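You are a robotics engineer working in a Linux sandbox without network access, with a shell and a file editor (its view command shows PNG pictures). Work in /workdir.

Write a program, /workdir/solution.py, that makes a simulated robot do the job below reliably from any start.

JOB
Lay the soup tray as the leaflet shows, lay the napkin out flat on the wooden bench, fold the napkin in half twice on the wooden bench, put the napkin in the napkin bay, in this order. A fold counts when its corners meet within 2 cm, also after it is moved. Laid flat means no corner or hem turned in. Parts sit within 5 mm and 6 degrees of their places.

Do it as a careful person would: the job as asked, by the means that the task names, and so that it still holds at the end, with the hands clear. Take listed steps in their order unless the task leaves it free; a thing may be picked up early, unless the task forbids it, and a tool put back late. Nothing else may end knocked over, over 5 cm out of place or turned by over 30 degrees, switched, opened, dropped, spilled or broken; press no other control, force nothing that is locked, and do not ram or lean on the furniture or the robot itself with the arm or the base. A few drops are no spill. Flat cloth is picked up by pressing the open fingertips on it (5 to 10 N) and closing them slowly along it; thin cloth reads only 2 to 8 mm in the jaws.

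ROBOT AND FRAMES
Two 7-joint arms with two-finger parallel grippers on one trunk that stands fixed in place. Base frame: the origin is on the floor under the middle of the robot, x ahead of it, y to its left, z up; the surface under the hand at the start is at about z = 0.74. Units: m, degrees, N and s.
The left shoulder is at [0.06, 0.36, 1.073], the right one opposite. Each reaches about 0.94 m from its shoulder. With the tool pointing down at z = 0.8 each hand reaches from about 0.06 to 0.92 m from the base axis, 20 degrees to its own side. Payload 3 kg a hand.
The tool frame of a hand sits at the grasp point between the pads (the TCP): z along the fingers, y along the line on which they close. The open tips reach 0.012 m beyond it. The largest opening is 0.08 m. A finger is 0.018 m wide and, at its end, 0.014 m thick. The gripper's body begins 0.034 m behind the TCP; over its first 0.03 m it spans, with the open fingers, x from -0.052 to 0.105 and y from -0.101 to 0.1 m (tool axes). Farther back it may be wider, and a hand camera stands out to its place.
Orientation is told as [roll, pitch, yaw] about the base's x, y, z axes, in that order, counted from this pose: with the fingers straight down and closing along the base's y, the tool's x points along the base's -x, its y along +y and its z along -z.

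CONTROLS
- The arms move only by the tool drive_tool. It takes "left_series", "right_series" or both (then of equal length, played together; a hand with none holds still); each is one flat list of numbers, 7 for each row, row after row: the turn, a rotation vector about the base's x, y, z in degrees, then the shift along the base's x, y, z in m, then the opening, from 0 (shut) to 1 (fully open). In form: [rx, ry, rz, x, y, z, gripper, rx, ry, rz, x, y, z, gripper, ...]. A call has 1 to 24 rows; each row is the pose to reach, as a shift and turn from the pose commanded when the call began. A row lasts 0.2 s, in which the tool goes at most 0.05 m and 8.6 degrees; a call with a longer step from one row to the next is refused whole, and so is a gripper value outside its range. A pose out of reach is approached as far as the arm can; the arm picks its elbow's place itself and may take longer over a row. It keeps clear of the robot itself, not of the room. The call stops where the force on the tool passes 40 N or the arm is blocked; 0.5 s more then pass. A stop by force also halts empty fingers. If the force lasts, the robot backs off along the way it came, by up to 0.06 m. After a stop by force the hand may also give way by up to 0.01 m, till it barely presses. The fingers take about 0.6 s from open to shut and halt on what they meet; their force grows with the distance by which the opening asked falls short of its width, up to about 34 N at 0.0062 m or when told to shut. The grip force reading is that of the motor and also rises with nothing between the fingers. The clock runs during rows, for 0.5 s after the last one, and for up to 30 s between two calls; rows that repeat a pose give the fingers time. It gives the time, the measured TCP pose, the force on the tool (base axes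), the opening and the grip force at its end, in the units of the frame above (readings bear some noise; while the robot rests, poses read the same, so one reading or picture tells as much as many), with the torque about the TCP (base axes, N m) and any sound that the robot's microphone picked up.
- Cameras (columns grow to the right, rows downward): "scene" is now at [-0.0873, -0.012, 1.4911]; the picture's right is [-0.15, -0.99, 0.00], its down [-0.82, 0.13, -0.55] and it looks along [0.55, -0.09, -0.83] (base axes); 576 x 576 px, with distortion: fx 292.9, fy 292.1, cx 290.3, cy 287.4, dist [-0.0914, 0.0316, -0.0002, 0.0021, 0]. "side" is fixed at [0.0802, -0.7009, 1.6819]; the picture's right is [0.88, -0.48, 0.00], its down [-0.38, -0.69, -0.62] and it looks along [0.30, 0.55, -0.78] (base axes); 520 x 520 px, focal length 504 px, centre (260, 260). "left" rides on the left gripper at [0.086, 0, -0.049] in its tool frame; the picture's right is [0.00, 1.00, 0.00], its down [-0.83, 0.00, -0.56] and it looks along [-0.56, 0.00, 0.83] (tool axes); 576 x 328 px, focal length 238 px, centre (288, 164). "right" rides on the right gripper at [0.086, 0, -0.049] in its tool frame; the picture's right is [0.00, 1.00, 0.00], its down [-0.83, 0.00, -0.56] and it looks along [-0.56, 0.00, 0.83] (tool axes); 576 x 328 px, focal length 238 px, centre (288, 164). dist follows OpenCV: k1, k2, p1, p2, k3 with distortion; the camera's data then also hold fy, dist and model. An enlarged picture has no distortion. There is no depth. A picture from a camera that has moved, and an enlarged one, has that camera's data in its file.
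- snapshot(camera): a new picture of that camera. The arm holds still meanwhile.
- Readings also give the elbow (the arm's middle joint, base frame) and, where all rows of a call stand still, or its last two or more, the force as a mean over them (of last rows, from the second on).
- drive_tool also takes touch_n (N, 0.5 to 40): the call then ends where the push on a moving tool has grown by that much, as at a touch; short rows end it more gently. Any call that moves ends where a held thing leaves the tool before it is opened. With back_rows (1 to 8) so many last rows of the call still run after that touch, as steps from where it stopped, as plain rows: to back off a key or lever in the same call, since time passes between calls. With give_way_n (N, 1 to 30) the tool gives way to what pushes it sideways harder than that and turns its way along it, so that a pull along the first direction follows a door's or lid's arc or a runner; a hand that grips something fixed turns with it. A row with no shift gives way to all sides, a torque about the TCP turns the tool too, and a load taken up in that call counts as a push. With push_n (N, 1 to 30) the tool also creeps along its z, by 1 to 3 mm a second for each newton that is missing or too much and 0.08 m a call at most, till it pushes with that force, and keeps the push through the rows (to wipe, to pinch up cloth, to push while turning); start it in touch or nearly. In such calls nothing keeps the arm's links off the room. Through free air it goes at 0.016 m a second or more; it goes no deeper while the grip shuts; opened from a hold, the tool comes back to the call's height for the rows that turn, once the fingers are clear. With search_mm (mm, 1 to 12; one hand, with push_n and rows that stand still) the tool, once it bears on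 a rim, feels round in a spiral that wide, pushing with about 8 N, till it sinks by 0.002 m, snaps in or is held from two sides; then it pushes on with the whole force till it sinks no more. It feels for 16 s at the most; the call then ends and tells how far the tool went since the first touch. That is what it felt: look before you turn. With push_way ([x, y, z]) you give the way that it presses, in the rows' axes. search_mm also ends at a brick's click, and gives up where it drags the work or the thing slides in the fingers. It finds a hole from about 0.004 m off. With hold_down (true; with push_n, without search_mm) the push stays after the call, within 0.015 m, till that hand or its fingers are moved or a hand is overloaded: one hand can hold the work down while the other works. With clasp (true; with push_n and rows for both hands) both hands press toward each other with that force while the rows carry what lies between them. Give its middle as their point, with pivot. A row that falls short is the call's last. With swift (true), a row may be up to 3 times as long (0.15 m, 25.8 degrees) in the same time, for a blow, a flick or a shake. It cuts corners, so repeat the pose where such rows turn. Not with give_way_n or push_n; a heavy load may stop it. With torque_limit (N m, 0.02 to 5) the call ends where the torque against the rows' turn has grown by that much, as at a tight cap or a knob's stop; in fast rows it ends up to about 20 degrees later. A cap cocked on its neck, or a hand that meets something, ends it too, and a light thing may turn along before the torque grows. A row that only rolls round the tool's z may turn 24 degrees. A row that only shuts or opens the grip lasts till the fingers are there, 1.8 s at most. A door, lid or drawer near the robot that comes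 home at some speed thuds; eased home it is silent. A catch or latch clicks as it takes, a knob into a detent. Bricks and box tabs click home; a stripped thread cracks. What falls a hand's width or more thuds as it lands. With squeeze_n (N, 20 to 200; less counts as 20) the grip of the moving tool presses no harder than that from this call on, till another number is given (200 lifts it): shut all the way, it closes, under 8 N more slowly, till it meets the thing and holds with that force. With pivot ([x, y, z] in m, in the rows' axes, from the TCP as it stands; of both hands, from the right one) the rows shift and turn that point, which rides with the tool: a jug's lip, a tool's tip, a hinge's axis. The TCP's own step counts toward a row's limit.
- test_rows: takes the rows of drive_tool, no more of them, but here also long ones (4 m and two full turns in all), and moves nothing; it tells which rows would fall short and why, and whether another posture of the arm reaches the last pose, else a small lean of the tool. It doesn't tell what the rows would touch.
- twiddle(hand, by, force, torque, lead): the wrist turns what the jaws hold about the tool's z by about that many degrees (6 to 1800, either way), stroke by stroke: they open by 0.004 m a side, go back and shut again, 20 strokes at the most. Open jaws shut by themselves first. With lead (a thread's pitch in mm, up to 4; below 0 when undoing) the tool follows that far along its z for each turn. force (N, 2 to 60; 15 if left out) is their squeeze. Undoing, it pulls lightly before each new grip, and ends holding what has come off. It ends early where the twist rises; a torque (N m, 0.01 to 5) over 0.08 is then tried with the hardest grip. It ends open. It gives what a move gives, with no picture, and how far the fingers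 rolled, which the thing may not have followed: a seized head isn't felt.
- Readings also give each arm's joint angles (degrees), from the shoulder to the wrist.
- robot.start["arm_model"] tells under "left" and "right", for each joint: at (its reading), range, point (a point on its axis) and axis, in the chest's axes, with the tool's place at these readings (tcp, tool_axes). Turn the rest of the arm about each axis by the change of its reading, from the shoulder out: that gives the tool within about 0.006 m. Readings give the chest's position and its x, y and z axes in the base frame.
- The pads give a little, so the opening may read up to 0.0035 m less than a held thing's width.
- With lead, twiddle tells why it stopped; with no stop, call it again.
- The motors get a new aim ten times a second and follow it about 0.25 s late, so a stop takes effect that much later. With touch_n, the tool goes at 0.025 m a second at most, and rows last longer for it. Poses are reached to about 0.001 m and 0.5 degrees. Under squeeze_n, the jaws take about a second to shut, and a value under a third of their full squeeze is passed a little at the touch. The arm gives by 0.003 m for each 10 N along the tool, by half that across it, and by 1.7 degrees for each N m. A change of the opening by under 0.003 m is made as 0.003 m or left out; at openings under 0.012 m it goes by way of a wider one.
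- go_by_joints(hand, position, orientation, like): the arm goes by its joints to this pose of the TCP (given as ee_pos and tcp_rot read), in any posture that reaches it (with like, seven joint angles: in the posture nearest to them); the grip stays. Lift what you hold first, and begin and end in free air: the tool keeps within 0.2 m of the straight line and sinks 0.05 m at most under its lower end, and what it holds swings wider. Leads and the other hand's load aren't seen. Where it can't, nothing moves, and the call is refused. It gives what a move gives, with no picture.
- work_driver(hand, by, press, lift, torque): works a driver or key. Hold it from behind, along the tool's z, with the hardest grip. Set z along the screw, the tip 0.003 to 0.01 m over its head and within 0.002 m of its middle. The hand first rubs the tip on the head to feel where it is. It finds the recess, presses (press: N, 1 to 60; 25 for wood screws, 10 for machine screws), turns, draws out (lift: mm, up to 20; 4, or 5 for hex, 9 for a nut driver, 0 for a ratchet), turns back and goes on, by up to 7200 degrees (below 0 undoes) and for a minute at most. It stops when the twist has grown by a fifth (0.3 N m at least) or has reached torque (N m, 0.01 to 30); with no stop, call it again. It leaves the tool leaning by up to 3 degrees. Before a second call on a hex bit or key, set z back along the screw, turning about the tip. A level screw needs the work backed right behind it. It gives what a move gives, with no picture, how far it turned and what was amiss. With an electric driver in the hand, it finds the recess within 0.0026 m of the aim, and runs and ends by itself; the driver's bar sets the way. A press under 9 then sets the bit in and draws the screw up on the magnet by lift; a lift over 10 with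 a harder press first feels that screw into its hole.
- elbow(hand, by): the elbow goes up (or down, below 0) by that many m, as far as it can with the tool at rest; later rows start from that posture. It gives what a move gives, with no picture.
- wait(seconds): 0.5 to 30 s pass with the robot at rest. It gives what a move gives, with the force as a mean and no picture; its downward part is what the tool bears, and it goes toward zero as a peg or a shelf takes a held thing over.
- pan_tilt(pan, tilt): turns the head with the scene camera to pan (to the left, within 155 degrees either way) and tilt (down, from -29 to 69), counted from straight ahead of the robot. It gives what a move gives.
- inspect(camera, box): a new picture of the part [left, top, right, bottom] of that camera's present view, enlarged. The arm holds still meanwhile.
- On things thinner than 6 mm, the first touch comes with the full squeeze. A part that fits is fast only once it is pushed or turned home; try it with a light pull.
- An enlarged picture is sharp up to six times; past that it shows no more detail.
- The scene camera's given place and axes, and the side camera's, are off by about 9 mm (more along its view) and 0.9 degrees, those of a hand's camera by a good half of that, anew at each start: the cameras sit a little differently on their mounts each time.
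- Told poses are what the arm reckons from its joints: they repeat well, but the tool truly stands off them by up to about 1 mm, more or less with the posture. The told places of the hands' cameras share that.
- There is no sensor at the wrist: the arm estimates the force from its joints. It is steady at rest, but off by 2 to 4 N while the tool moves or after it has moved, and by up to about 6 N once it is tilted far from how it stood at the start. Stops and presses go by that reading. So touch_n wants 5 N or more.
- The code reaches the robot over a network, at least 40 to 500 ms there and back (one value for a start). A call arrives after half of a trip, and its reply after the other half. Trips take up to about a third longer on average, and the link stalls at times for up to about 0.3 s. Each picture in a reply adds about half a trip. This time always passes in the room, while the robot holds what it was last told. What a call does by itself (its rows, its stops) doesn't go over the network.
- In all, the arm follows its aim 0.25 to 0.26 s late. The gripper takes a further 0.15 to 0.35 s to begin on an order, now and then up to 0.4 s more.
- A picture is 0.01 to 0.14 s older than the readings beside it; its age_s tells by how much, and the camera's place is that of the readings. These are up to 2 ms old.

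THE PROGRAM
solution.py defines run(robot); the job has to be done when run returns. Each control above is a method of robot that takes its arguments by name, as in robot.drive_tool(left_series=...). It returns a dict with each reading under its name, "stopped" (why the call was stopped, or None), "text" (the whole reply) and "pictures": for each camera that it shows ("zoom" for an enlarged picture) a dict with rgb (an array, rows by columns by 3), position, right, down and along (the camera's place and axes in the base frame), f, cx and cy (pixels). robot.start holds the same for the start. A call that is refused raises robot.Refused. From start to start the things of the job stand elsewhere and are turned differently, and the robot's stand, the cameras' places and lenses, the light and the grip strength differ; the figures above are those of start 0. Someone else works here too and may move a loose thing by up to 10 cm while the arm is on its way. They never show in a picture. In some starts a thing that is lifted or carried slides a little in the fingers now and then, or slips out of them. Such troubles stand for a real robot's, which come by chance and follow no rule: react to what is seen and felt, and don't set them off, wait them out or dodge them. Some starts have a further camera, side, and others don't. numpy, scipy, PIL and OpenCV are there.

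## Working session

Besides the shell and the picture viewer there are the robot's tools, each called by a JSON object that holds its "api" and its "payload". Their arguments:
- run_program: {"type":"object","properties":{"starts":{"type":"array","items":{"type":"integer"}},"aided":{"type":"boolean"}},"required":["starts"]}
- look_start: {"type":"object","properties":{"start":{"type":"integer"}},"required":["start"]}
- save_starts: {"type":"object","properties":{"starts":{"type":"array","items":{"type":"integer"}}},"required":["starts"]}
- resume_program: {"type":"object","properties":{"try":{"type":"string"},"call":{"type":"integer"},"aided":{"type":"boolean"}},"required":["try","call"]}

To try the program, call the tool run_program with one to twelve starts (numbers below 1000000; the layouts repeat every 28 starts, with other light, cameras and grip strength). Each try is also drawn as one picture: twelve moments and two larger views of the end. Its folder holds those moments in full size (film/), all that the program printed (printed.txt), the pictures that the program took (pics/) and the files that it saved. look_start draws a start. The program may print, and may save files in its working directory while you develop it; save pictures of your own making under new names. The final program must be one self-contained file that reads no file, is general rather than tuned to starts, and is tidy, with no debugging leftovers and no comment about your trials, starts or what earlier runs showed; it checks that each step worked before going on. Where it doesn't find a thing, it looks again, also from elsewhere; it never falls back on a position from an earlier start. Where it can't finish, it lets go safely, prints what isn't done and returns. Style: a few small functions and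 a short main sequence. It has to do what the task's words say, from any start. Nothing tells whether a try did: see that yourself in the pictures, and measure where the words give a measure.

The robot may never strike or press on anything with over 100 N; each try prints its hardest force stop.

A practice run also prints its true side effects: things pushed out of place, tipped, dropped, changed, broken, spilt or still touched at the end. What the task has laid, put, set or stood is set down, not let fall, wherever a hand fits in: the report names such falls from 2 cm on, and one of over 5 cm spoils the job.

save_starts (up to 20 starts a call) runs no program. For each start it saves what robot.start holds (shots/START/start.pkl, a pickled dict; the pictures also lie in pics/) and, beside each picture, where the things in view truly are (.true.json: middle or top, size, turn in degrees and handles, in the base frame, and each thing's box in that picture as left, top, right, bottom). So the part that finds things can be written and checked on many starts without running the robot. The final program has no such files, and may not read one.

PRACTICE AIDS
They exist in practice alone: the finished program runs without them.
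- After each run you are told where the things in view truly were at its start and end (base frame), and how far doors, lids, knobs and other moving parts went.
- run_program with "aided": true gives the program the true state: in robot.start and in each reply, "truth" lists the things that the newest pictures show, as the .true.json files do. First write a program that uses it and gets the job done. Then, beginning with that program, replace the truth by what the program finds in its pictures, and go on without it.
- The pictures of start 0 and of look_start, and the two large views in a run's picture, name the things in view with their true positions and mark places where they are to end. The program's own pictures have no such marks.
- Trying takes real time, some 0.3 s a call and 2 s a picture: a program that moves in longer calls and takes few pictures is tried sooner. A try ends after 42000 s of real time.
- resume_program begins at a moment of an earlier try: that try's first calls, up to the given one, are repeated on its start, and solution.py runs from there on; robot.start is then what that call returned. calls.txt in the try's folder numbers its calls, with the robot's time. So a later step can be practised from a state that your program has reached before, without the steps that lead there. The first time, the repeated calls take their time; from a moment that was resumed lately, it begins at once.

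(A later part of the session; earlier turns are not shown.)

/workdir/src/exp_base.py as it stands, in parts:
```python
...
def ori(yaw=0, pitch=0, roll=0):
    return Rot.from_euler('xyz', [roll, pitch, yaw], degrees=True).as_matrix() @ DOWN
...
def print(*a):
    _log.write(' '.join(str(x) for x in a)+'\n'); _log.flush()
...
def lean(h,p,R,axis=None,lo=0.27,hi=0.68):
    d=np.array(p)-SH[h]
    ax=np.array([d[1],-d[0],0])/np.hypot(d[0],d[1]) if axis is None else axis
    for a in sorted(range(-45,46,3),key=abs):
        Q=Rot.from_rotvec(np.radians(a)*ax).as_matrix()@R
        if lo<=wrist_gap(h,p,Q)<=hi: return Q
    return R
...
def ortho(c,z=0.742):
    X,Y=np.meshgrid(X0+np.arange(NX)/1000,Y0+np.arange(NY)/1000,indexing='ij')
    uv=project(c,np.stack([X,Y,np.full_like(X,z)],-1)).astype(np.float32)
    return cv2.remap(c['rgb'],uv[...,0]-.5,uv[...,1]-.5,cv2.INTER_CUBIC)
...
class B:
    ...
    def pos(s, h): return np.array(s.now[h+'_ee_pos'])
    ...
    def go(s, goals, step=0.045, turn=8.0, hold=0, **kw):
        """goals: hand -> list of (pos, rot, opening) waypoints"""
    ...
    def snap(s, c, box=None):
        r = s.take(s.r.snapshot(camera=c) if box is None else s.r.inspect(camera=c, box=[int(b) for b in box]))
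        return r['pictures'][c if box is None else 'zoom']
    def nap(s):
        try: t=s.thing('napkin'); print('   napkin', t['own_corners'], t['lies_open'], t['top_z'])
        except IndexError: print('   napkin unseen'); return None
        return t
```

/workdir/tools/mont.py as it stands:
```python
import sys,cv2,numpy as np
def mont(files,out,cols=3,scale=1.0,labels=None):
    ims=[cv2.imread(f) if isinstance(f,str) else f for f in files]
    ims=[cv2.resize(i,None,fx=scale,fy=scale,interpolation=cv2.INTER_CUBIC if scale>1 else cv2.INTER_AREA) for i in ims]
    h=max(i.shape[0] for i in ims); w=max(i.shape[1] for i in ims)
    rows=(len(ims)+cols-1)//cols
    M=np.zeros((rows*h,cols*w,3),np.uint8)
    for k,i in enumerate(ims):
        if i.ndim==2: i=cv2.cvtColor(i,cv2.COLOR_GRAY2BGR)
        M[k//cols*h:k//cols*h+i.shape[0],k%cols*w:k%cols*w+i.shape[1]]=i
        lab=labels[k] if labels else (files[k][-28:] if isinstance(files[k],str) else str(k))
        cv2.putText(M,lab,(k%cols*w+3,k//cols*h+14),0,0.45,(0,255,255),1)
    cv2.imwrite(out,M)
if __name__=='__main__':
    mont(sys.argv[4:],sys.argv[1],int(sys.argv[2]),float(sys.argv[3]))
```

```bash
cd /workdir; d=$(ls -d runs/* | tail -1); echo $d; sed -e "s/None ('left', //" -e 's/(real [0-9.]*)//' $d/log.txt | cut -c1-190; python3 tools/mont.py view/a.png 4 0.7 $(ls $d/pics/*_left.png $d/pics/*_right.png $d/pics/*_zoom.png| sort | tail -13)
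```

```text
runs/007_start6
   napkin [[0.597, 0.209, 0.741], [0.361, 0.261, 0.743], [0.423, 0.556, 0.744], [0.576, 0.502, 0.745]] 0.75 0.764
go 70.1  None ('right', [0.3746, 0.2885, 0.9503], [-0.5, -0.2, -11.9], [-1.2, -2.0, 0.6], 0.04, 0.2) ('left', [0.4254, 0.5248, 0.95], [-0.3, 0.0, -12.1], [0.8, 0.0, 0.6], 0.0799, 0.0) []
go 72.0  None ('right', [0.3757, 0.2886, 0.7597], [0.2, 0.4, -11.8], [-3.6, -1.8, -1.4], 0.04, 0.0) ('left', [0.4246, 0.5249, 0.76], [0.3, 0.1, -11.8], [0.2, 0.6, 1.6], 0.04, 0.1) []
go 73.0  None ('right', [0.3748, 0.2892, 0.7535], [0.3, 0.3, -11.7], [-2.3, -1.2, 1.5], 0.04, 0.0) ('left', [0.425, 0.5257, 0.7536], [0.2, 0.0, -11.8], [-3.0, -0.3, 7.6], 0.04, 0.1) []
go 76.7  None ('right', [0.375, 0.2948, 0.7553], [1.7, 0.3, -11.5], [0.8, 16.1, 0.2], 0.0024, 23.2) ('left', [0.4233, 0.5187, 0.7536], [-0.4, 0.3, -12.1], [-1.7, -14.6, 11.6], 0.0022, 22.7) 
{'right': True, 'left': True}
go 79.9  [0.6019, 0.4953, 1.0754], [-0.2, 0.1, -0.2], [-0.4, -17.2, -1.6], 0.0022, 23.3) ('right', [0.5961, 0.2627, 1.0756], [17.9, -15.3, -2.2], [-1.6, 15.7, -0.2], 0.0022, 23.2) []
   napkin [[0.638, 0.222, 0.807], [0.596, 0.258, 1.049], [0.593, 0.505, 1.05], [0.632, 0.509, 0.807]] 0.13 1.075
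go 83.0  [0.3181, 0.4989, 0.7654], [-7.2, 13.6, -0.6], [1.7, -26.6, 0.3], 0.0022, 22.9) ('right', [0.321, 0.2649, 0.7695], [0.8, -0.3, -0.3], [-1.6, 25.7, -1.4], 0.0026, 23.5) []
go 85.3  [0.321, 0.506, 0.8514], [-7.7, 15.3, -0.6], [-2.0, -0.2, -1.3], 0.04, 0.0) ('right', [0.3226, 0.2519, 0.8452], [-1.6, -0.1, -0.3], [-1.5, -1.3, -0.3], 0.0398, 0.1) []
go 87.5  None ('right', [0.4004, 0.0001, 1.0495], [0.2, 0.2, 0.1], [-0.3, -0.9, -1.7], 0.0398, 0.2) []
go 89.7  [0.5394, 0.3793, 1.1005], [0.1, 24.9, 0.0], [-0.4, 0.8, -0.5], 0.0799, 0.1) []
   napkin [[0.602, 0.231, 0.741], [0.296, 0.256, 0.742], [0.305, 0.535, 0.741], [0.604, 0.531, 0.741]] 0.95 0.753
   napkin [[0.602, 0.231, 0.741], [0.296, 0.256, 0.742], [0.305, 0.535, 0.741], [0.604, 0.531, 0.741]] 0.95 0.753
go 93.7  [0.3125, 0.5052, 0.7606], [0.1, 6.1, -1.9], [-0.5, 1.2, -1.1], 0.0398, 0.0) []
go 95.0  stopped in row 2 (left hand): the force on the tool passed its limit at 62 N (the readings are from after the stop); the commanded pose is now the measured one ('left', [0.3127, 0.5
go 97.5  stopped in row 3 (left hand): the force on the tool passed its limit at 48 N (the readings are from after the stop); the commanded pose is now the measured one ('left', [0.314, 0.50
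TEST 0.03 0.008 0 0.5 0.752 {'left': True}
go 99.1  [0.3117, 0.5055, 0.7996], [-0.1, 5.6, -1.9], [0.8, -0.4, -2.6], 0.0, 15.9) []
   napkin [[0.6, 0.233, 0.741], [0.295, 0.256, 0.742], [0.303, 0.538, 0.741], [0.605, 0.531, 0.741]] 0.96 0.753
go 102.2  [0.3121, 0.5048, 0.8199], [-0.1, 5.5, -1.8], [-0.4, 0.3, -1.5], 0.04, 0.1) []
   napkin [[0.6, 0.233, 0.741], [0.295, 0.256, 0.742], [0.305, 0.546, 0.743], [0.605, 0.531, 0.741]] 0.96 0.749
go 103.6  [0.3041, 0.521, 0.7602], [0.1, 6.0, -2.3], [0.0, 1.3, 0.3], 0.0319, 0.0) []
go 104.9  stopped in row 2 (left hand): the force on the tool passed its limit at 53 N (the readings are from after the stop); the commanded pose is now the measured one ('left', [0.3047, 0.
go 107.4  stopped in row 3 (left hand): the force on the tool passed its limit at 60 N (the readings are from after the stop); the commanded pose is now the measured one ('left', [0.3055, 0.
TEST 0.025 0.0 0 0.4 0.752 {'left': True}
go 109.0  [0.3041, 0.521, 0.7998], [0.1, 6.0, -2.5], [0.0, 0.7, -1.6], 0.0, 17.8) []
   napkin [[0.594, 0.24, 0.741], [0.288, 0.265, 0.742], [0.297, 0.546, 0.745], [0.594, 0.539, 0.741]] 0.94 0.751
go 112.1  [0.3043, 0.5209, 0.8196], [0.0, 5.8, -2.5], [0.8, 0.4, -1.4], 0.04, 0.0) []
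   napkin [[0.594, 0.24, 0.741], [0.288, 0.265, 0.742], [0.298, 0.549, 0.745], [0.594, 0.539, 0.741]] 0.95 0.75
go 113.7  [0.3052, 0.5287, 0.7602], [0.1, 2.9, -2.1], [0.3, 0.1, 0.4], 0.024, 0.0) []
go 115.4  stopped in row 2 (left hand): the force on the tool passed its limit at 57 N (the readings are from after the stop); the commanded pose is now the measured one ('left', [0.3054, 0.
go 118.4  stopped in row 5 (left hand): the force on the tool passed its limit at 46 N (the readings are from after the stop); the commanded pose is now the measured one ('left', [0.3056, 0.
TEST 0.02 0.008 0 0.3 0.752 {'left': False}
go 119.7  [0.3056, 0.5284, 0.7987], [0.0, 2.7, -2.1], [0.6, 0.6, -2.0], 0.0, 18.0) []
   napkin [[0.581, 0.248, 0.741], [0.276, 0.285, 0.742], [0.292, 0.553, 0.741], [0.583, 0.549, 0.741]] 0.93 0.759
go 123.2  [0.3056, 0.5279, 0.8235], [-0.1, 2.7, -2.1], [0.4, 1.1, -1.6], 0.0398, 0.0) []
   napkin [[0.581, 0.248, 0.741], [0.276, 0.285, 0.742], [0.286, 0.547, 0.741], [0.583, 0.549, 0.741]] 0.93 0.76
go 126.4  [0.2967, 0.5349, 0.7608], [0.4, 14.8, -47.3], [2.2, -0.4, -0.1], 0.033, 0.0) []
go 127.6  stopped in row 2 (left hand): the force on the tool passed its limit at 85 N (the readings are from after the stop); the commanded pose is now the measured one ('left', [0.2984, 0.
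go 129.5  stopped in row 2 (left hand): the force on the tool passed its limit at 65 N (the readings are from after the stop); the commanded pose is now the measured one ('left', [0.2979, 0.
TEST 0.012 0.012 45 0.4 0.752 {'left': True}
go 130.8  [0.2979, 0.5348, 0.7991], [0.2, 14.2, -47.4], [1.0, 0.4, -0.9], 0.0, 18.1) []
   napkin [[0.581, 0.248, 0.741], [0.276, 0.285, 0.742], [0.279, 0.555, 0.741], [0.583, 0.549, 0.741]] 0.94 0.755
go 134.0  [0.2979, 0.5345, 0.8196], [0.1, 14.3, -47.5], [1.6, 0.5, -1.5], 0.04, 0.1) []
   napkin [[0.581, 0.248, 0.741], [0.276, 0.285, 0.742], [0.279, 0.555, 0.741], [0.583, 0.549, 0.741]] 0.94 0.755
go 135.4  [0.2972, 0.5369, 0.7609], [0.3, 11.9, -45.5], [0.7, 0.2, 0.3], 0.0319, 0.0) []
go 136.7  stopped in row 2 (left hand): the force on the tool passed its limit at 48 N (the readings are from after the stop); the commanded pose is now the measured one ('left', [0.2963, 0.
go 138.6  stopped in row 2 (left hand): the force on the tool passed its limit at 61 N (the readings are from after the stop); the commanded pose is now the measured one ('left', [0.2969, 0.
TEST 0.018 0.018 45 0.4 0.753 {'left': True}
go 140.0  [0.297, 0.5375, 0.7999], [0.1, 11.6, -45.5], [1.3, -0.2, -2.2], 0.0, 17.8) []
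   napkin [[0.581, 0.249, 0.741], [0.276, 0.284, 0.742], [0.277, 0.556, 0.741], [0.582, 0.55, 0.741]] 0.95 0.755
go 142.8  [0.2971, 0.5363, 0.8199], [0.0, 11.7, -45.5], [1.1, -0.6, -2.1], 0.0398, 0.1) []
   napkin [[0.581, 0.249, 0.741], [0.276, 0.284, 0.742], [0.277, 0.556, 0.741], [0.582, 0.55, 0.741]] 0.95 0.755
go 146.7  [0.2847, 0.5482, 0.7597], [0.2, 5.8, 44.6], [0.9, 0.9, 0.3], 0.0398, 0.0) []
go 148.7  stopped in row 2 (left hand): the force on the tool passed its limit at 70 N (the readings are from after the stop); the commanded pose is now the measured one ('left', [0.2851, 0.
go 152.5  stopped in row 6 (left hand): the force on the tool passed its limit at 49 N (the readings are from after the stop); the commanded pose is now the measured one ('left', [0.285, 0.5
TEST 0.008 0.008 -45 0.5 0.752 {'left': True}
go 153.8  [0.2856, 0.5483, 0.7998], [-0.4, 5.5, 44.4], [-0.1, 0.6, -1.4], 0.0018, 23.2) []
   napkin [[0.568, 0.274, 0.741], [0.263, 0.286, 0.742], [0.282, 0.545, 0.803], [0.559, 0.572, 0.741]] 0.95 0.803
go 157.3  [0.2849, 0.5473, 0.8215], [-0.4, 5.5, 44.2], [1.0, 0.0, -2.4], 0.0396, 0.0) []
   napkin [[0.568, 0.274, 0.741], [0.263, 0.286, 0.742], [0.26, 0.569, 0.746], [0.559, 0.572, 0.741]] 0.96 0.751
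go 163.3  [0.2652, 0.549, 0.7607], [0.0, -12.1, -89.2], [-0.9, 0.7, 0.4], 0.0396, 0.0) []
go 164.6  stopped in row 2 (left hand): the force on the tool passed its limit at 51 N (the readings are from after the stop); the commanded pose is now the measured one ('left', [0.2663, 0.
go 168.3  stopped in row 5 (left hand): the force on the tool passed its limit at 64 N (the readings are from after the stop); the commanded pose is now the measured one ('left', [0.2652, 0.
TEST 0.02 0.005 90 0.5 0.752 {'left': True}
go 169.9  [0.2655, 0.549, 0.7996], [0.8, -11.6, -89.6], [-0.4, 1.6, -1.7], 0.0022, 23.5) []
   napkin [[0.557, 0.292, 0.741], [0.25, 0.296, 0.742], [0.266, 0.564, 0.797], [0.524, 0.592, 0.74]] 0.9 0.801
go 172.5  [0.2653, 0.5488, 0.8201], [0.8, -11.5, -89.4], [-1.3, 0.6, -1.3], 0.04, 0.0) []
   napkin [[0.557, 0.292, 0.741], [0.25, 0.296, 0.742], [0.242, 0.563, 0.759], [0.524, 0.592, 0.74]] 0.92 0.761
go 177.3  [0.2501, 0.5337, 0.7595], [0.2, 17.9, 1.8], [0.4, 1.2, 0.1], 0.04, 0.0) []
go 178.3  [0.2513, 0.5337, 0.7555], [0.2, 17.8, 1.8], [-1.6, -4.6, 23.3], 0.0398, 0.0) []
go 179.2  stopped in row 1 (left hand): the force on the tool passed its limit at 54 N (the readings are from after the stop); the commanded pose is now the measured one ('left', [0.2509, 0.
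TEST 0.03 0.008 0 0.5 0.7535 {'left': True}
go 180.7  [0.2506, 0.5337, 0.7989], [0.2, 17.7, 1.8], [0.2, -0.3, -1.5], 0.0, 17.8) []
   napkin [[0.557, 0.292, 0.741], [0.25, 0.296, 0.742], [0.236, 0.565, 0.744], [0.525, 0.592, 0.74]] 0.92 0.758
go 183.4  [0.2511, 0.5337, 0.8201], [0.2, 17.7, 1.8], [0.7, 0.7, -2.5], 0.0398, 0.1) []
go 186.2  [0.5399, 0.38, 1.1002], [0.0, 24.8, 0.1], [-1.2, 0.4, -1.3], 0.0799, 0.0) []
   napkin [[0.557, 0.292, 0.741], [0.25, 0.296, 0.742], [0.248, 0.583, 0.75], [0.525, 0.592, 0.74]] 0.93 0.757
```

View /workdir/view/a.png

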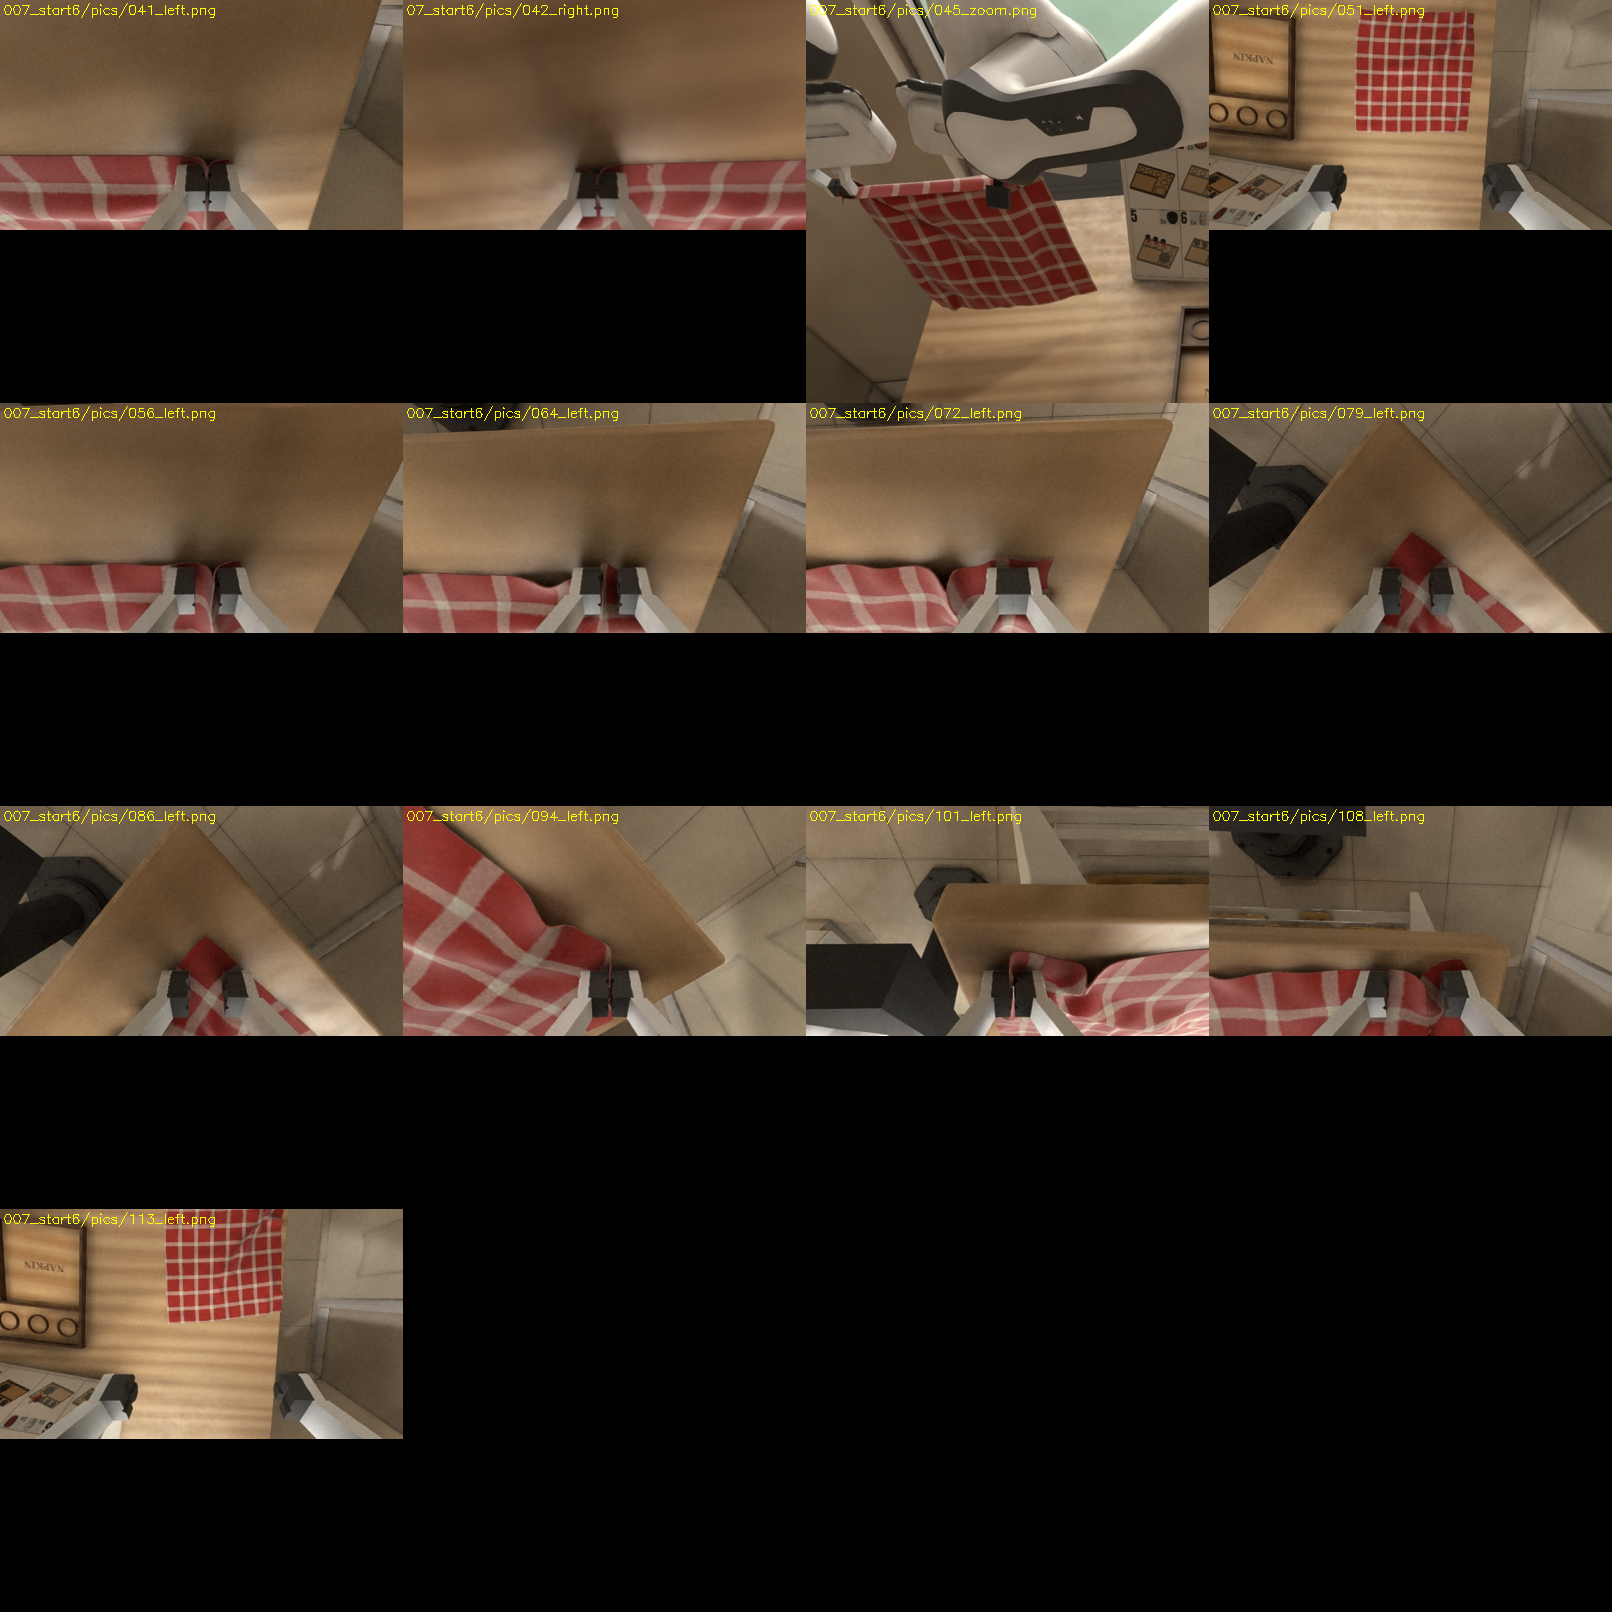

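```bash
cd /workdir; grep stopped runs/007_start6/log.txt | sed -e 's/(the readings.*measured one//' -e 's/the force on the tool passed its limit//' | cut -c1-200; sed -n 43,46p runs/006_start6/log.txt | cut -c1-300; grep -h -B1 -E "\], 0\.00[0-9]*, " runs/006_start[347]/log.txt | grep -E "0\.75[0-9]*\]" | cut -c1-150 | head -30
```

```text
go 95.0 (real 5.1) stopped in row 2 (left hand):  at 62 N  ('left', [0.3127, 0.5053, 0.7552], [-0.1, 6.0, -1.9], [-0.1, 0.6, -0.4], 0.0398, 0.1) []
go 97.5 (real 11.1) stopped in row 3 (left hand):  at 48 N  ('left', [0.314, 0.5049, 0.7545], [-0.1, 5.6, -1.9], [0.2, 0.5, 0.6], 0.0123, 0.0) []
go 104.9 (real 4.1) stopped in row 2 (left hand):  at 53 N  ('left', [0.3047, 0.5211, 0.7551], [-0.1, 6.0, -2.3], [-0.8, 0.1, -0.4], 0.0319, 0.0) []
go 107.4 (real 10.2) stopped in row 3 (left hand):  at 60 N  ('left', [0.3055, 0.522, 0.7548], [0.0, 5.7, -2.5], [-0.5, 0.8, 1.4], 0.0097, 0.2) []
go 115.4 (real 6.1) stopped in row 2 (left hand):  at 57 N  ('left', [0.3054, 0.5288, 0.7543], [-0.1, 2.7, -2.1], [0.0, 0.5, 0.8], 0.024, 0.0) []
go 118.4 (real 15.2) stopped in row 5 (left hand):  at 46 N  ('left', [0.3056, 0.5292, 0.7542], [0.0, 2.6, -2.1], [0.4, -0.9, 1.3], 0.0, 17.8) []
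go 127.6 (real 4.5) stopped in row 2 (left hand):  at 85 N  ('left', [0.2984, 0.5342, 0.7557], [0.3, 14.6, -47.4], [1.1, -1.2, 0.4], 0.0308, 0.1) []
go 129.5 (real 8.1) stopped in row 2 (left hand):  at 65 N  ('left', [0.2979, 0.5343, 0.756], [0.0, 14.5, -47.5], [-1.5, 0.5, -1.7], 0.0161, 0.1) []
go 136.7 (real 4.4) stopped in row 2 (left hand):  at 48 N  ('left', [0.2963, 0.5365, 0.7562], [0.1, 11.9, -45.5], [0.1, -1.0, -0.2], 0.0319, 0.1) []
go 138.6 (real 7.7) stopped in row 2 (left hand):  at 61 N  ('left', [0.2969, 0.5362, 0.7552], [0.1, 11.7, -45.5], [-0.5, 0.6, 2.5], 0.0187, 0.1) []
go 148.7 (real 8.1) stopped in row 2 (left hand):  at 70 N  ('left', [0.2851, 0.548, 0.754], [-0.6, 5.5, 44.3], [-1.2, -0.3, 2.3], 0.0398, 0.1) []
go 152.5 (real 15.5) stopped in row 6 (left hand):  at 49 N  ('left', [0.285, 0.5484, 0.7541], [-0.3, 5.5, 44.4], [0.0, -0.2, 1.5], 0.0018, 23.2) []
go 164.6 (real 5.4) stopped in row 2 (left hand):  at 51 N  ('left', [0.2663, 0.5496, 0.7555], [0.8, -11.8, -89.5], [-0.7, 1.3, 0.7], 0.0396, 0.0) []
go 168.3 (real 16.2) stopped in row 5 (left hand):  at 64 N  ('left', [0.2652, 0.5496, 0.7549], [0.8, -11.6, -89.5], [-1.7, -0.4, -0.1], 0.0044, 1.3) []
go 179.2 (real 3.9) stopped in row 1 (left hand):  at 54 N  ('left', [0.2509, 0.5333, 0.7563], [0.1, 17.7, 1.7], [1.0, -0.6, -1.5], 0.0299, 0.0) []
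go 109.8 (real 3.3) None ('right', [0.3818, 0.2542, 0.7595], [0.0, 0.1, 60.1], [-0.8, -2.4, -0.2], 0.044, 0.1) []
go 113.4 (real 15.5) None ('right', [0.3831, 0.2558, 0.7536], [-0.1, -0.5, 60.2], [-0.6, -2.9, 7.7], 0.0022, 23.4) []
go 115.8 (real 10.6) None ('left', [0.4154, 0.5043, 0.76], [0.0, 0.2, 0.1], [0.8, 0.0, 0.3], 0.0436, 0.0) []
go 118.4 (real 12.9) stopped in row 5 (left hand): the force on the tool passed its limit at 56 N (the readings are from after the stop); the commanded pose is now the measured one ('left', [0.4158, 0.5045, 0.7531], [-0.5, 0.1, -0.1], [0.2, -0.2, 6.7], 0.0308, 0.1) []
go 7.6 (real 22.2) None ('left', [0.7815, 0.3825, 0.755], [0.0, -0.6, -0.1], [-1.8, -2.4, 7.4], 0.0024, 26.3) []
go 38.8 (real 4.1) None ('left', [0.6981, 0.3585, 0.7598], [0.0, -0.1, 0.0], [-1.2, -0.9, -0.5], 0.0439, 0.0) []
go 43.0 (real 21.9) None ('left', [0.6996, 0.358, 0.7543], [-0.2, -0.2, 0.1], [-0.9, 0.0, 7.2], 0.0014, 37.9) []
go 7.8 (real 25.4) None ('left', [0.784, 0.4241, 0.7547], [0.2, -0.4, 0.0], [0.3, 1.4, 6.9], 0.0022, 32.9) []
go 29.7 (real 14.3) None ('right', [0.4549, 0.3181, 0.7554], [0.3, -3.5, 59.9], [-1.5, 0.0, 7.1], 0.0019, 44.1) []
go 39.6 (real 25.9) None ('left', [0.5511, 0.3516, 0.7549], [-0.4, -0.4, 0.0], [0.3, -1.8, 7.6], 0.0022, 34.0) []
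go 65.2 (real 18.2) None ('right', [0.4518, 0.335, 0.7544], [0.0, -6.5, 59.9], [-1.3, 1.0, 7.1], 0.0019, 43.7) []
   napkin [[0.513, 0.181, 0.744], [0.534, 0.311, 0.76], [0.408, 0.374, 0.754], [0.378, 0.181, 0.831]] 0.43 0.844
go 97.1 (real 16.4) stopped in row 8 (right hand): the held thing left the tool; the commanded pose is now the measured one ('right', [0.4167, 0.2721,
go 106.4 (real 23.9) None ('left', [0.4133, 0.2759, 0.7543], [-0.6, -0.1, -0.1], [1.7, 2.6, 0.9], 0.0024, 44.3) []
go 13.5 (real 46.6) None ('left', [0.7295, 0.2926, 0.7537], [0.2, -0.6, -0.1], [-0.1, 0.0, 6.2], 0.0036, 12.4) []
go 36.2 (real 6.6) None ('right', [0.4701, 0.2301, 0.7593], [0.0, 0.1, 60.2], [0.4, 1.0, 0.5], 0.0441, 0.1) []
go 45.5 (real 41.2) None ('right', [0.47, 0.2322, 0.7552], [-0.1, -0.2, 60.1], [-0.1, 0.9, 7.1], 0.0036, 5.0) []
go 57.2 (real 39.4) None ('left', [0.6023, 0.2617, 0.7558], [-0.2, 0.0, 0.1], [0.7, -1.8, 7.0], 0.0021, 37.9) []
go 84.7 (real 19.7) None ('right', [0.4988, 0.2025, 0.7543], [-0.4, -0.4, 59.9], [1.3, 0.4, 7.8], 0.0021, 29.0) []
go 100.5 (real 52.3) None ('left', [0.5125, 0.1923, 0.7553], [0.1, -0.1, -0.4], [-0.4, -0.6, 7.0], 0.0078, 6.3) []
go 125.2 (real 4.8) None ('right', [0.4246, 0.2028, 0.7592], [-0.1, -0.2, 59.9], [1.2, 0.7, 0.8], 0.0441, 0.2) []
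go 129.5 (real 16.8) None ('right', [0.4253, 0.2042, 0.7537], [0.1, -0.3, 60.0], [1.7, 0.0, 7.3], 0.0021, 37.5) []
go 136.3 (real 13.2) None ('left', [0.488, 0.3619, 0.759], [0.2, 0.2, 0.1], [0.1, -0.6, 2.4], 0.0441, 0.1) []
go 145.8 (real 47.9) None ('left', [0.4873, 0.3602, 0.7535], [0.1, -0.1, 0.0], [-1.5, -3.4, 6.7], 0.0065, 4.6) []
```

```bash
cd /workdir
grep -n snapshot runs/007_start6/calls.txt | sed -n 7,12p
cat > src/e5.py <<'E'
Z=0.74
def P(h,p,yaw,o=None,pitch=0): return (p,lean(h,p,ori(yaw,pitch),lo=0.25,hi=0.70),o)
def pinch(b,pts,o=0.5,f=6,shift=0.0):
    g={}
    for h,(xy,yaw,n) in pts.items():
        p=[xy[0],xy[1],Z+0.019]; R=ori(yaw)
        g[h]=[([xy[0],xy[1],Z+0.07],R,o),(p,R,o)]
    b.go(g,hold=1)
    b.go({h:[(None,),(b.pos(h)+np.r_[shift*pts[h][2],0],None,0.1)] for h in pts},rows=4,push_n=f)
    b.go({h:[(b.pos(h)+[0,0,0.001],None,0)] for h in pts},hold=2)
    return {h:b.now[h+'_gripper_width']>0.0006 for h in pts}
N=[0]
def look(b,xy,z=1.05):
    b.go({'left':[([xy[0]+0.05,xy[1],z],ori(0,20),1)]})
    c=b.snap('left'); t=b.nap(); im=ortho(c)
    N[0]+=1; cv2.imwrite('o%d.png'%N[0],im[::-1,::-1,::-1][250:850,150:750])
    return t
def way(*ws): return {h:[k[h] for k in ws] for h in ws[0]}
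def unit(v): return v/np.linalg.norm(v)
def ang(v): return np.degrees(np.arctan2(v[1],v[0]))
def arc(p,q,h,n=8,z1=Z+0.022):
    return [np.r_[p+(q-p)*(1-np.cos(a))/2, z1+h*np.sin(a)] for a in np.linspace(0,np.pi,n+1)[1:]]
def run(robot):
    b=B(robot); b.snap('left'); t=b.nap(); xf=0.24; y0=0.38
    K=np.array(t['own_corners'])[:,:2]; A,Bc=K[1],K[2]
    u=unit(Bc-A); n=np.array([u[1],-u[0]]); yaw=ang(n)
    pr=A+0.014*u+0.008*n; pl=Bc-0.014*u+0.008*n
    b.go({'right':[([pr[0],pr[1],0.95],ori(yaw+90))],'left':[P('left',[pl[0]+0.04,pl[1],0.95],yaw+90)]})
    print(pinch(b,{'right':(pr,yaw+90,n),'left':(pl,yaw+90,n)},shift=0.012))
    b.snap('left'); b.snap('right'); b.nap()
    qr=K[0]+0.016*u; ql=K[3]-0.016*u
    ar=arc(b.pos('right')[:2],qr,0.11); al=arc(b.pos('left')[:2],ql,0.11)
    b.go(way(*[{'right':P('right',r,yaw+90),'left':P('left',l,yaw+90)} for r,l in zip(ar,al)]))
    b.snap('left'); b.snap('right'); b.nap()
    b.go({h:[(None,None,0.4),(b.pos(h)+[0.01,0,0.07],)] for h in ('left','right')},rows=3)
    b.go({'right':[([0.4,0.0,1.05],ori(60))]})
    t=look(b,(0.5,y0))
    K=np.array(t['own_corners'])[:,:2]
    L=(K[2]+K[3])/2-0.075*n; R=(K[0]+K[1])/2-0.075*n
    p=L-0.008*u
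    print(pinch(b,{'left':(p,yaw,-u)},shift=0.012))
    b.snap('left'); b.nap()
    b.go({'left':[(a,) for a in arc(b.pos('left')[:2],R,0.11,z1=Z+0.026)]})
    b.snap('left'); b.nap()
    b.go({'left':[(None,None,0.4),(b.pos('left')+[0,-0.01,0.07],)]},rows=3)
    t=look(b,(0.5,0.33))
    K=np.array(t['own_corners'])[:,:2]
    p=K.mean(0)-0.075*n+0.025*u
    print(pinch(b,{'left':(p,yaw+90,u)},o=0.7))
    b.snap('left'); b.nap()
    b.go({'left':[([p[0],p[1]+0.03,0.95],)]},hold=2)
    b.snap('scene',[100,150,260,310]); b.nap()
    b.go({'left':[([0.5,0.42,0.91],),([0.5,0.27,0.77],)]})
    b.go({'left':[(None,None,0.6),(b.pos('left')+[0,0,0.07],)]},rows=3)
    t=look(b,(0.5,0.33))
E
cat src/exp_base.py src/e5.py > solution.py
```

```text
26:26 67.6 s snapshot
31:31 76.8 s snapshot
32:32 76.9 s snapshot
39:39 89.7 s snapshot
43:43 97.5 s snapshot
49:49 107.5 s snapshot
```

{"api": "resume_program", "payload": {"try": "007_start6", "call": 38, "aided": true}}

```text
start 6: the program ran to its end; ended at 145 s after 33 calls; force stops 1, the hardest at 52 N; side effects: none; picture: runs/008_start6/film.png
truly, at the start (base frame, m): soup tray middle [0.454, -0.077, 0.751], turned -97.0 degrees; straw bowl stand middle [0.269, -0.413, 0.762], turned -96.0 degrees; clay soup bowl middle [0.304, -0.546, 0.781], turned -171.0 degrees; soup bowl lid middle [0.432, -0.456, 0.771], turned -88.0 degrees; sauce dish middle [0.563, -0.413, 0.767], turned -88.0 degrees; sauce dish middle [0.541, -0.547, 0.767], turned -50.0 degrees; sauce dish middle [0.429, -0.552, 0.767], turned -81.0 degrees; cork coaster middle [0.42, -0.352, 0.757], turned -88.0 degrees; red clay tumbler middle [0.504, -0.349, 0.786], turned -88.0 degrees; salt shaker middle [0.664, -0.412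, 0.769], turned 148.0 degrees; napkin middle [0.834, 0.411, 0.758], its own corners [[0.805, 0.379, 0.741], [0.777, 0.456, 0.78], [0.783, 0.482, 0.741], [0.909, 0.354, 0.741]], 26% lying open; wooden bench top [0.63, -0.1, 0.74], turned -90.0 degrees; napkin bay top [0.414, -0.01, 0.746], turned -97.0 degrees; tray leaflet middle [0.785, -0.052, 0.873], turned -101.0 degrees; table ware board middle [0.429, -0.438, 0.745], turned -88.0 degrees
truly, at the end (base frame, m): soup tray middle [0.454, -0.077, 0.751], turned -97.0 degrees; straw bowl stand middle [0.269, -0.413, 0.762], turned -96.0 degrees; clay soup bowl middle [0.304, -0.546, 0.781], turned -171.0 degrees; soup bowl lid middle [0.432, -0.456, 0.771], turned -88.0 degrees; sauce dish middle [0.563, -0.413, 0.767], turned -88.0 degrees; sauce dish middle [0.541, -0.547, 0.767], turned -50.0 degrees; sauce dish middle [0.429, -0.552, 0.767], turned -81.0 degrees; cork coaster middle [0.42, -0.352, 0.757], turned -88.0 degrees; red clay tumbler middle [0.504, -0.349, 0.786], turned -88.0 degrees; salt shaker middle [0.664, -0.412, 0.769], turned 148.0 degrees; napkin middle [0.507, 0.312, 0.753], its own corners [[0.46, 0.37, 0.741], [0.55, 0.299, 0.741], [0.562, 0.422, 0.775], [0.505, 0.396, 0.741]], 24% lying open; wooden bench top [0.63, -0.1, 0.74], turned -90.0 degrees; napkin bay top [0.414, -0.01, 0.746], turned -97.0 degrees; tray leaflet middle [0.785, -0.052, 0.873], turned -101.0 degrees
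```

```bash
cd /workdir; cat > tools/lg.sh <<'E'
sed -e "s/None ('left', /L /" -e "s/None ('right', /R /" -e "s/('right', /R /" -e 's/(real [0-9.]*)//' -e 's/(the readings.*measured one//' -e 's/, / /g' -e 's/) \[\]//' -e 's/the force on the tool passed its limit//' $1 | cut -c1-${2:-200}
E
d=$(ls -d runs/* | tail -1); sh tools/lg.sh $d/log.txt; python3 - <<'E'
import sys,glob; sys.path.insert(0,'tools')
from mont import *
d='runs/008_start6'
fs=sorted(glob.glob(d+'/pics/*.png'))[-11:]
mont([cv2.resize(cv2.imread(f),(328,328)) if 'zoom' in f else cv2.imread(f) for f in fs],'view/a.png',3,0.9,[f[-13:] for f in fs])
E
```

```text
   napkin [[0.602 0.231 0.741] [0.296 0.256 0.742] [0.305 0.535 0.741] [0.604 0.531 0.741]] 0.95 0.753
go 92.8  R [0.3046 0.2696 0.9507] [-0.1 0.3 88.4] [-0.9 -0.5 -0.8] 0.0398 0.2) ('left' [0.3533 0.5207 0.9502] [-0.2 0.2 88.1] [0.8 -0.1 -0.2] 0.0799 0.0
go 94.7  R [0.3042 0.2698 0.7584] [0.2 -0.5 88.3] [-1.3 -2.2 -2.2] 0.0398 0.0) ('left' [0.3122 0.5214 0.7583] [0.0 -0.2 87.9] [0.4 0.6 0.5] 0.0398 0.1
go 97.2  stopped in row 8 (left hand):  at 52 N  R [0.3155 0.2702 0.7538] [0.4 -0.5 88.0] [-2.1 -0.8 -0.1] 0.007 0.6) ('left' [0.3233 0.5215 0.7536] [0.0 -0.1 87.9] [-0.3 -0.3 1.4] 0.0086 0.0
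go 98.3  R [0.3154 0.2702 0.7539] [0.4 -0.5 88.1] [-2.0 -0.7 -1.0] 0.0018 17.5) ('left' [0.3237 0.5211 0.7544] [0.0 0.0 87.9] [0.1 -0.1 -0.4] 0.0018 23.0
{'right': True 'left': True}
   napkin [[0.591 0.228 0.741] [0.315 0.256 0.743] [0.325 0.545 0.753] [0.597 0.531 0.742]] 0.89 0.759
go 102.1  R [0.6029 0.2474 0.7652] [-8.0 -9.5 88.9] [-1.2 2.0 0.1] 0.0018 17.5) ('left' [0.6049 0.5128 0.7631] [-0.2 0.0 88.1] [-1.1 -2.4 0.1] 0.0018 22.9
   napkin [[0.589 0.229 0.741] [0.604 0.235 0.75] [0.605 0.536 0.76] [0.608 0.528 0.741]] 0.46 0.766
go 105.1  L [0.6131 0.5147 0.8322] [-0.1 0.1 88.1] [-0.4 0.8 0.0] 0.0319 0.0) R [0.612 0.2471 0.8328] [-7.9 -9.3 88.8] [0.0 -1.8 -0.4] 0.0319 0.1
go 107.5  R [0.4002 -0.0003 1.049] [-0.1 -0.2 59.8] [-0.8 -1.5 -1.2] 0.0319 0.1
go 110.5  L [0.5496 0.3798 1.05] [0.2 19.7 0.1] [-0.6 -1.1 -0.7] 0.0801 0.0
   napkin [[0.591 0.228 0.741] [0.606 0.239 0.752] [0.567 0.51 0.761] [0.608 0.528 0.741]] 0.47 0.762
go 114.0  L [0.5122 0.5133 0.7594] [0.0 0.0 -1.9] [0.0 0.9 -0.2] 0.04 0.1
go 116.9  L [0.5123 0.5013 0.7541] [0.1 0.0 -1.8] [1.1 0.2 7.3] 0.0066 3.1
go 118.1  L [0.5118 0.5014 0.7542] [0.2 -0.1 -1.8] [0.4 0.8 4.6] 0.0 17.5
{'left': False}
   napkin [[0.591 0.228 0.741] [0.607 0.239 0.753] [0.552 0.5 0.742] [0.597 0.525 0.741]] 0.45 0.761
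go 121.8  L [0.5235 0.2353 0.7647] [0.2 0.1 -1.8] [-0.2 1.1 -0.8] 0.0 17.9
   napkin [[0.591 0.228 0.741] [0.607 0.239 0.753] [0.555 0.505 0.743] [0.601 0.526 0.741]] 0.46 0.761
go 124.1  L [0.5232 0.2251 0.8344] [0.2 0.0 -1.8] [0.4 0.2 -1.1] 0.0319 0.1
go 126.0  L [0.5499 0.3306 1.0496] [-0.3 20.1 -0.1] [0.0 0.3 -1.6] 0.0801 0.1
   napkin [[0.591 0.228 0.741] [0.607 0.239 0.753] [0.555 0.505 0.743] [0.601 0.526 0.741]] 0.46 0.761
go 129.9  L [0.5145 0.4013 0.7592] [0.1 -0.1 88.1] [-0.1 0.7 0.7] 0.055 0.0
go 134.2  stopped in row 8 (left hand): the held thing left the tool; the commanded pose is now the measured one ('left' [0.5148 0.4022 0.7541] [-0.4 -0.1 88.5] [0.5 0.0 -0.4] 0.0057 0.3
go 135.4  L [0.5148 0.4022 0.7542] [-0.4 -0.1 88.5] [0.5 0.1 -0.7] 0.0024 15.9
{'left': True}
   napkin [[0.583 0.231 0.741] [0.598 0.244 0.754] [0.537 0.507 0.744] [0.584 0.529 0.741]] 0.42 0.771
go 137.5  L [0.5141 0.4319 0.95] [-0.4 -0.1 88.5] [0.7 -0.4 -1.1] 0.0024 15.5
   napkin [[0.507 0.396 0.781] [0.559 0.355 0.782] [0.497 0.54 0.87] [0.482 0.482 0.819]] 0.18 0.966
go 139.4  L [0.5006 0.2691 0.77] [-0.4 -0.2 88.5] [-1.1 2.0 -0.3] 0.0024 15.4
go 141.4  L [0.4998 0.2693 0.8403] [-0.4 -0.1 88.5] [0.7 1.5 -2.3] 0.0477 0.0
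go 144.4  L [0.5504 0.3305 1.0499] [-0.1 20.2 0.1] [-1.1 0.7 -2.0] 0.0777 0.1
   napkin [[0.46 0.37 0.741] [0.55 0.299 0.741] [0.562 0.422 0.775] [0.505 0.396 0.741]] 0.24 0.79
```

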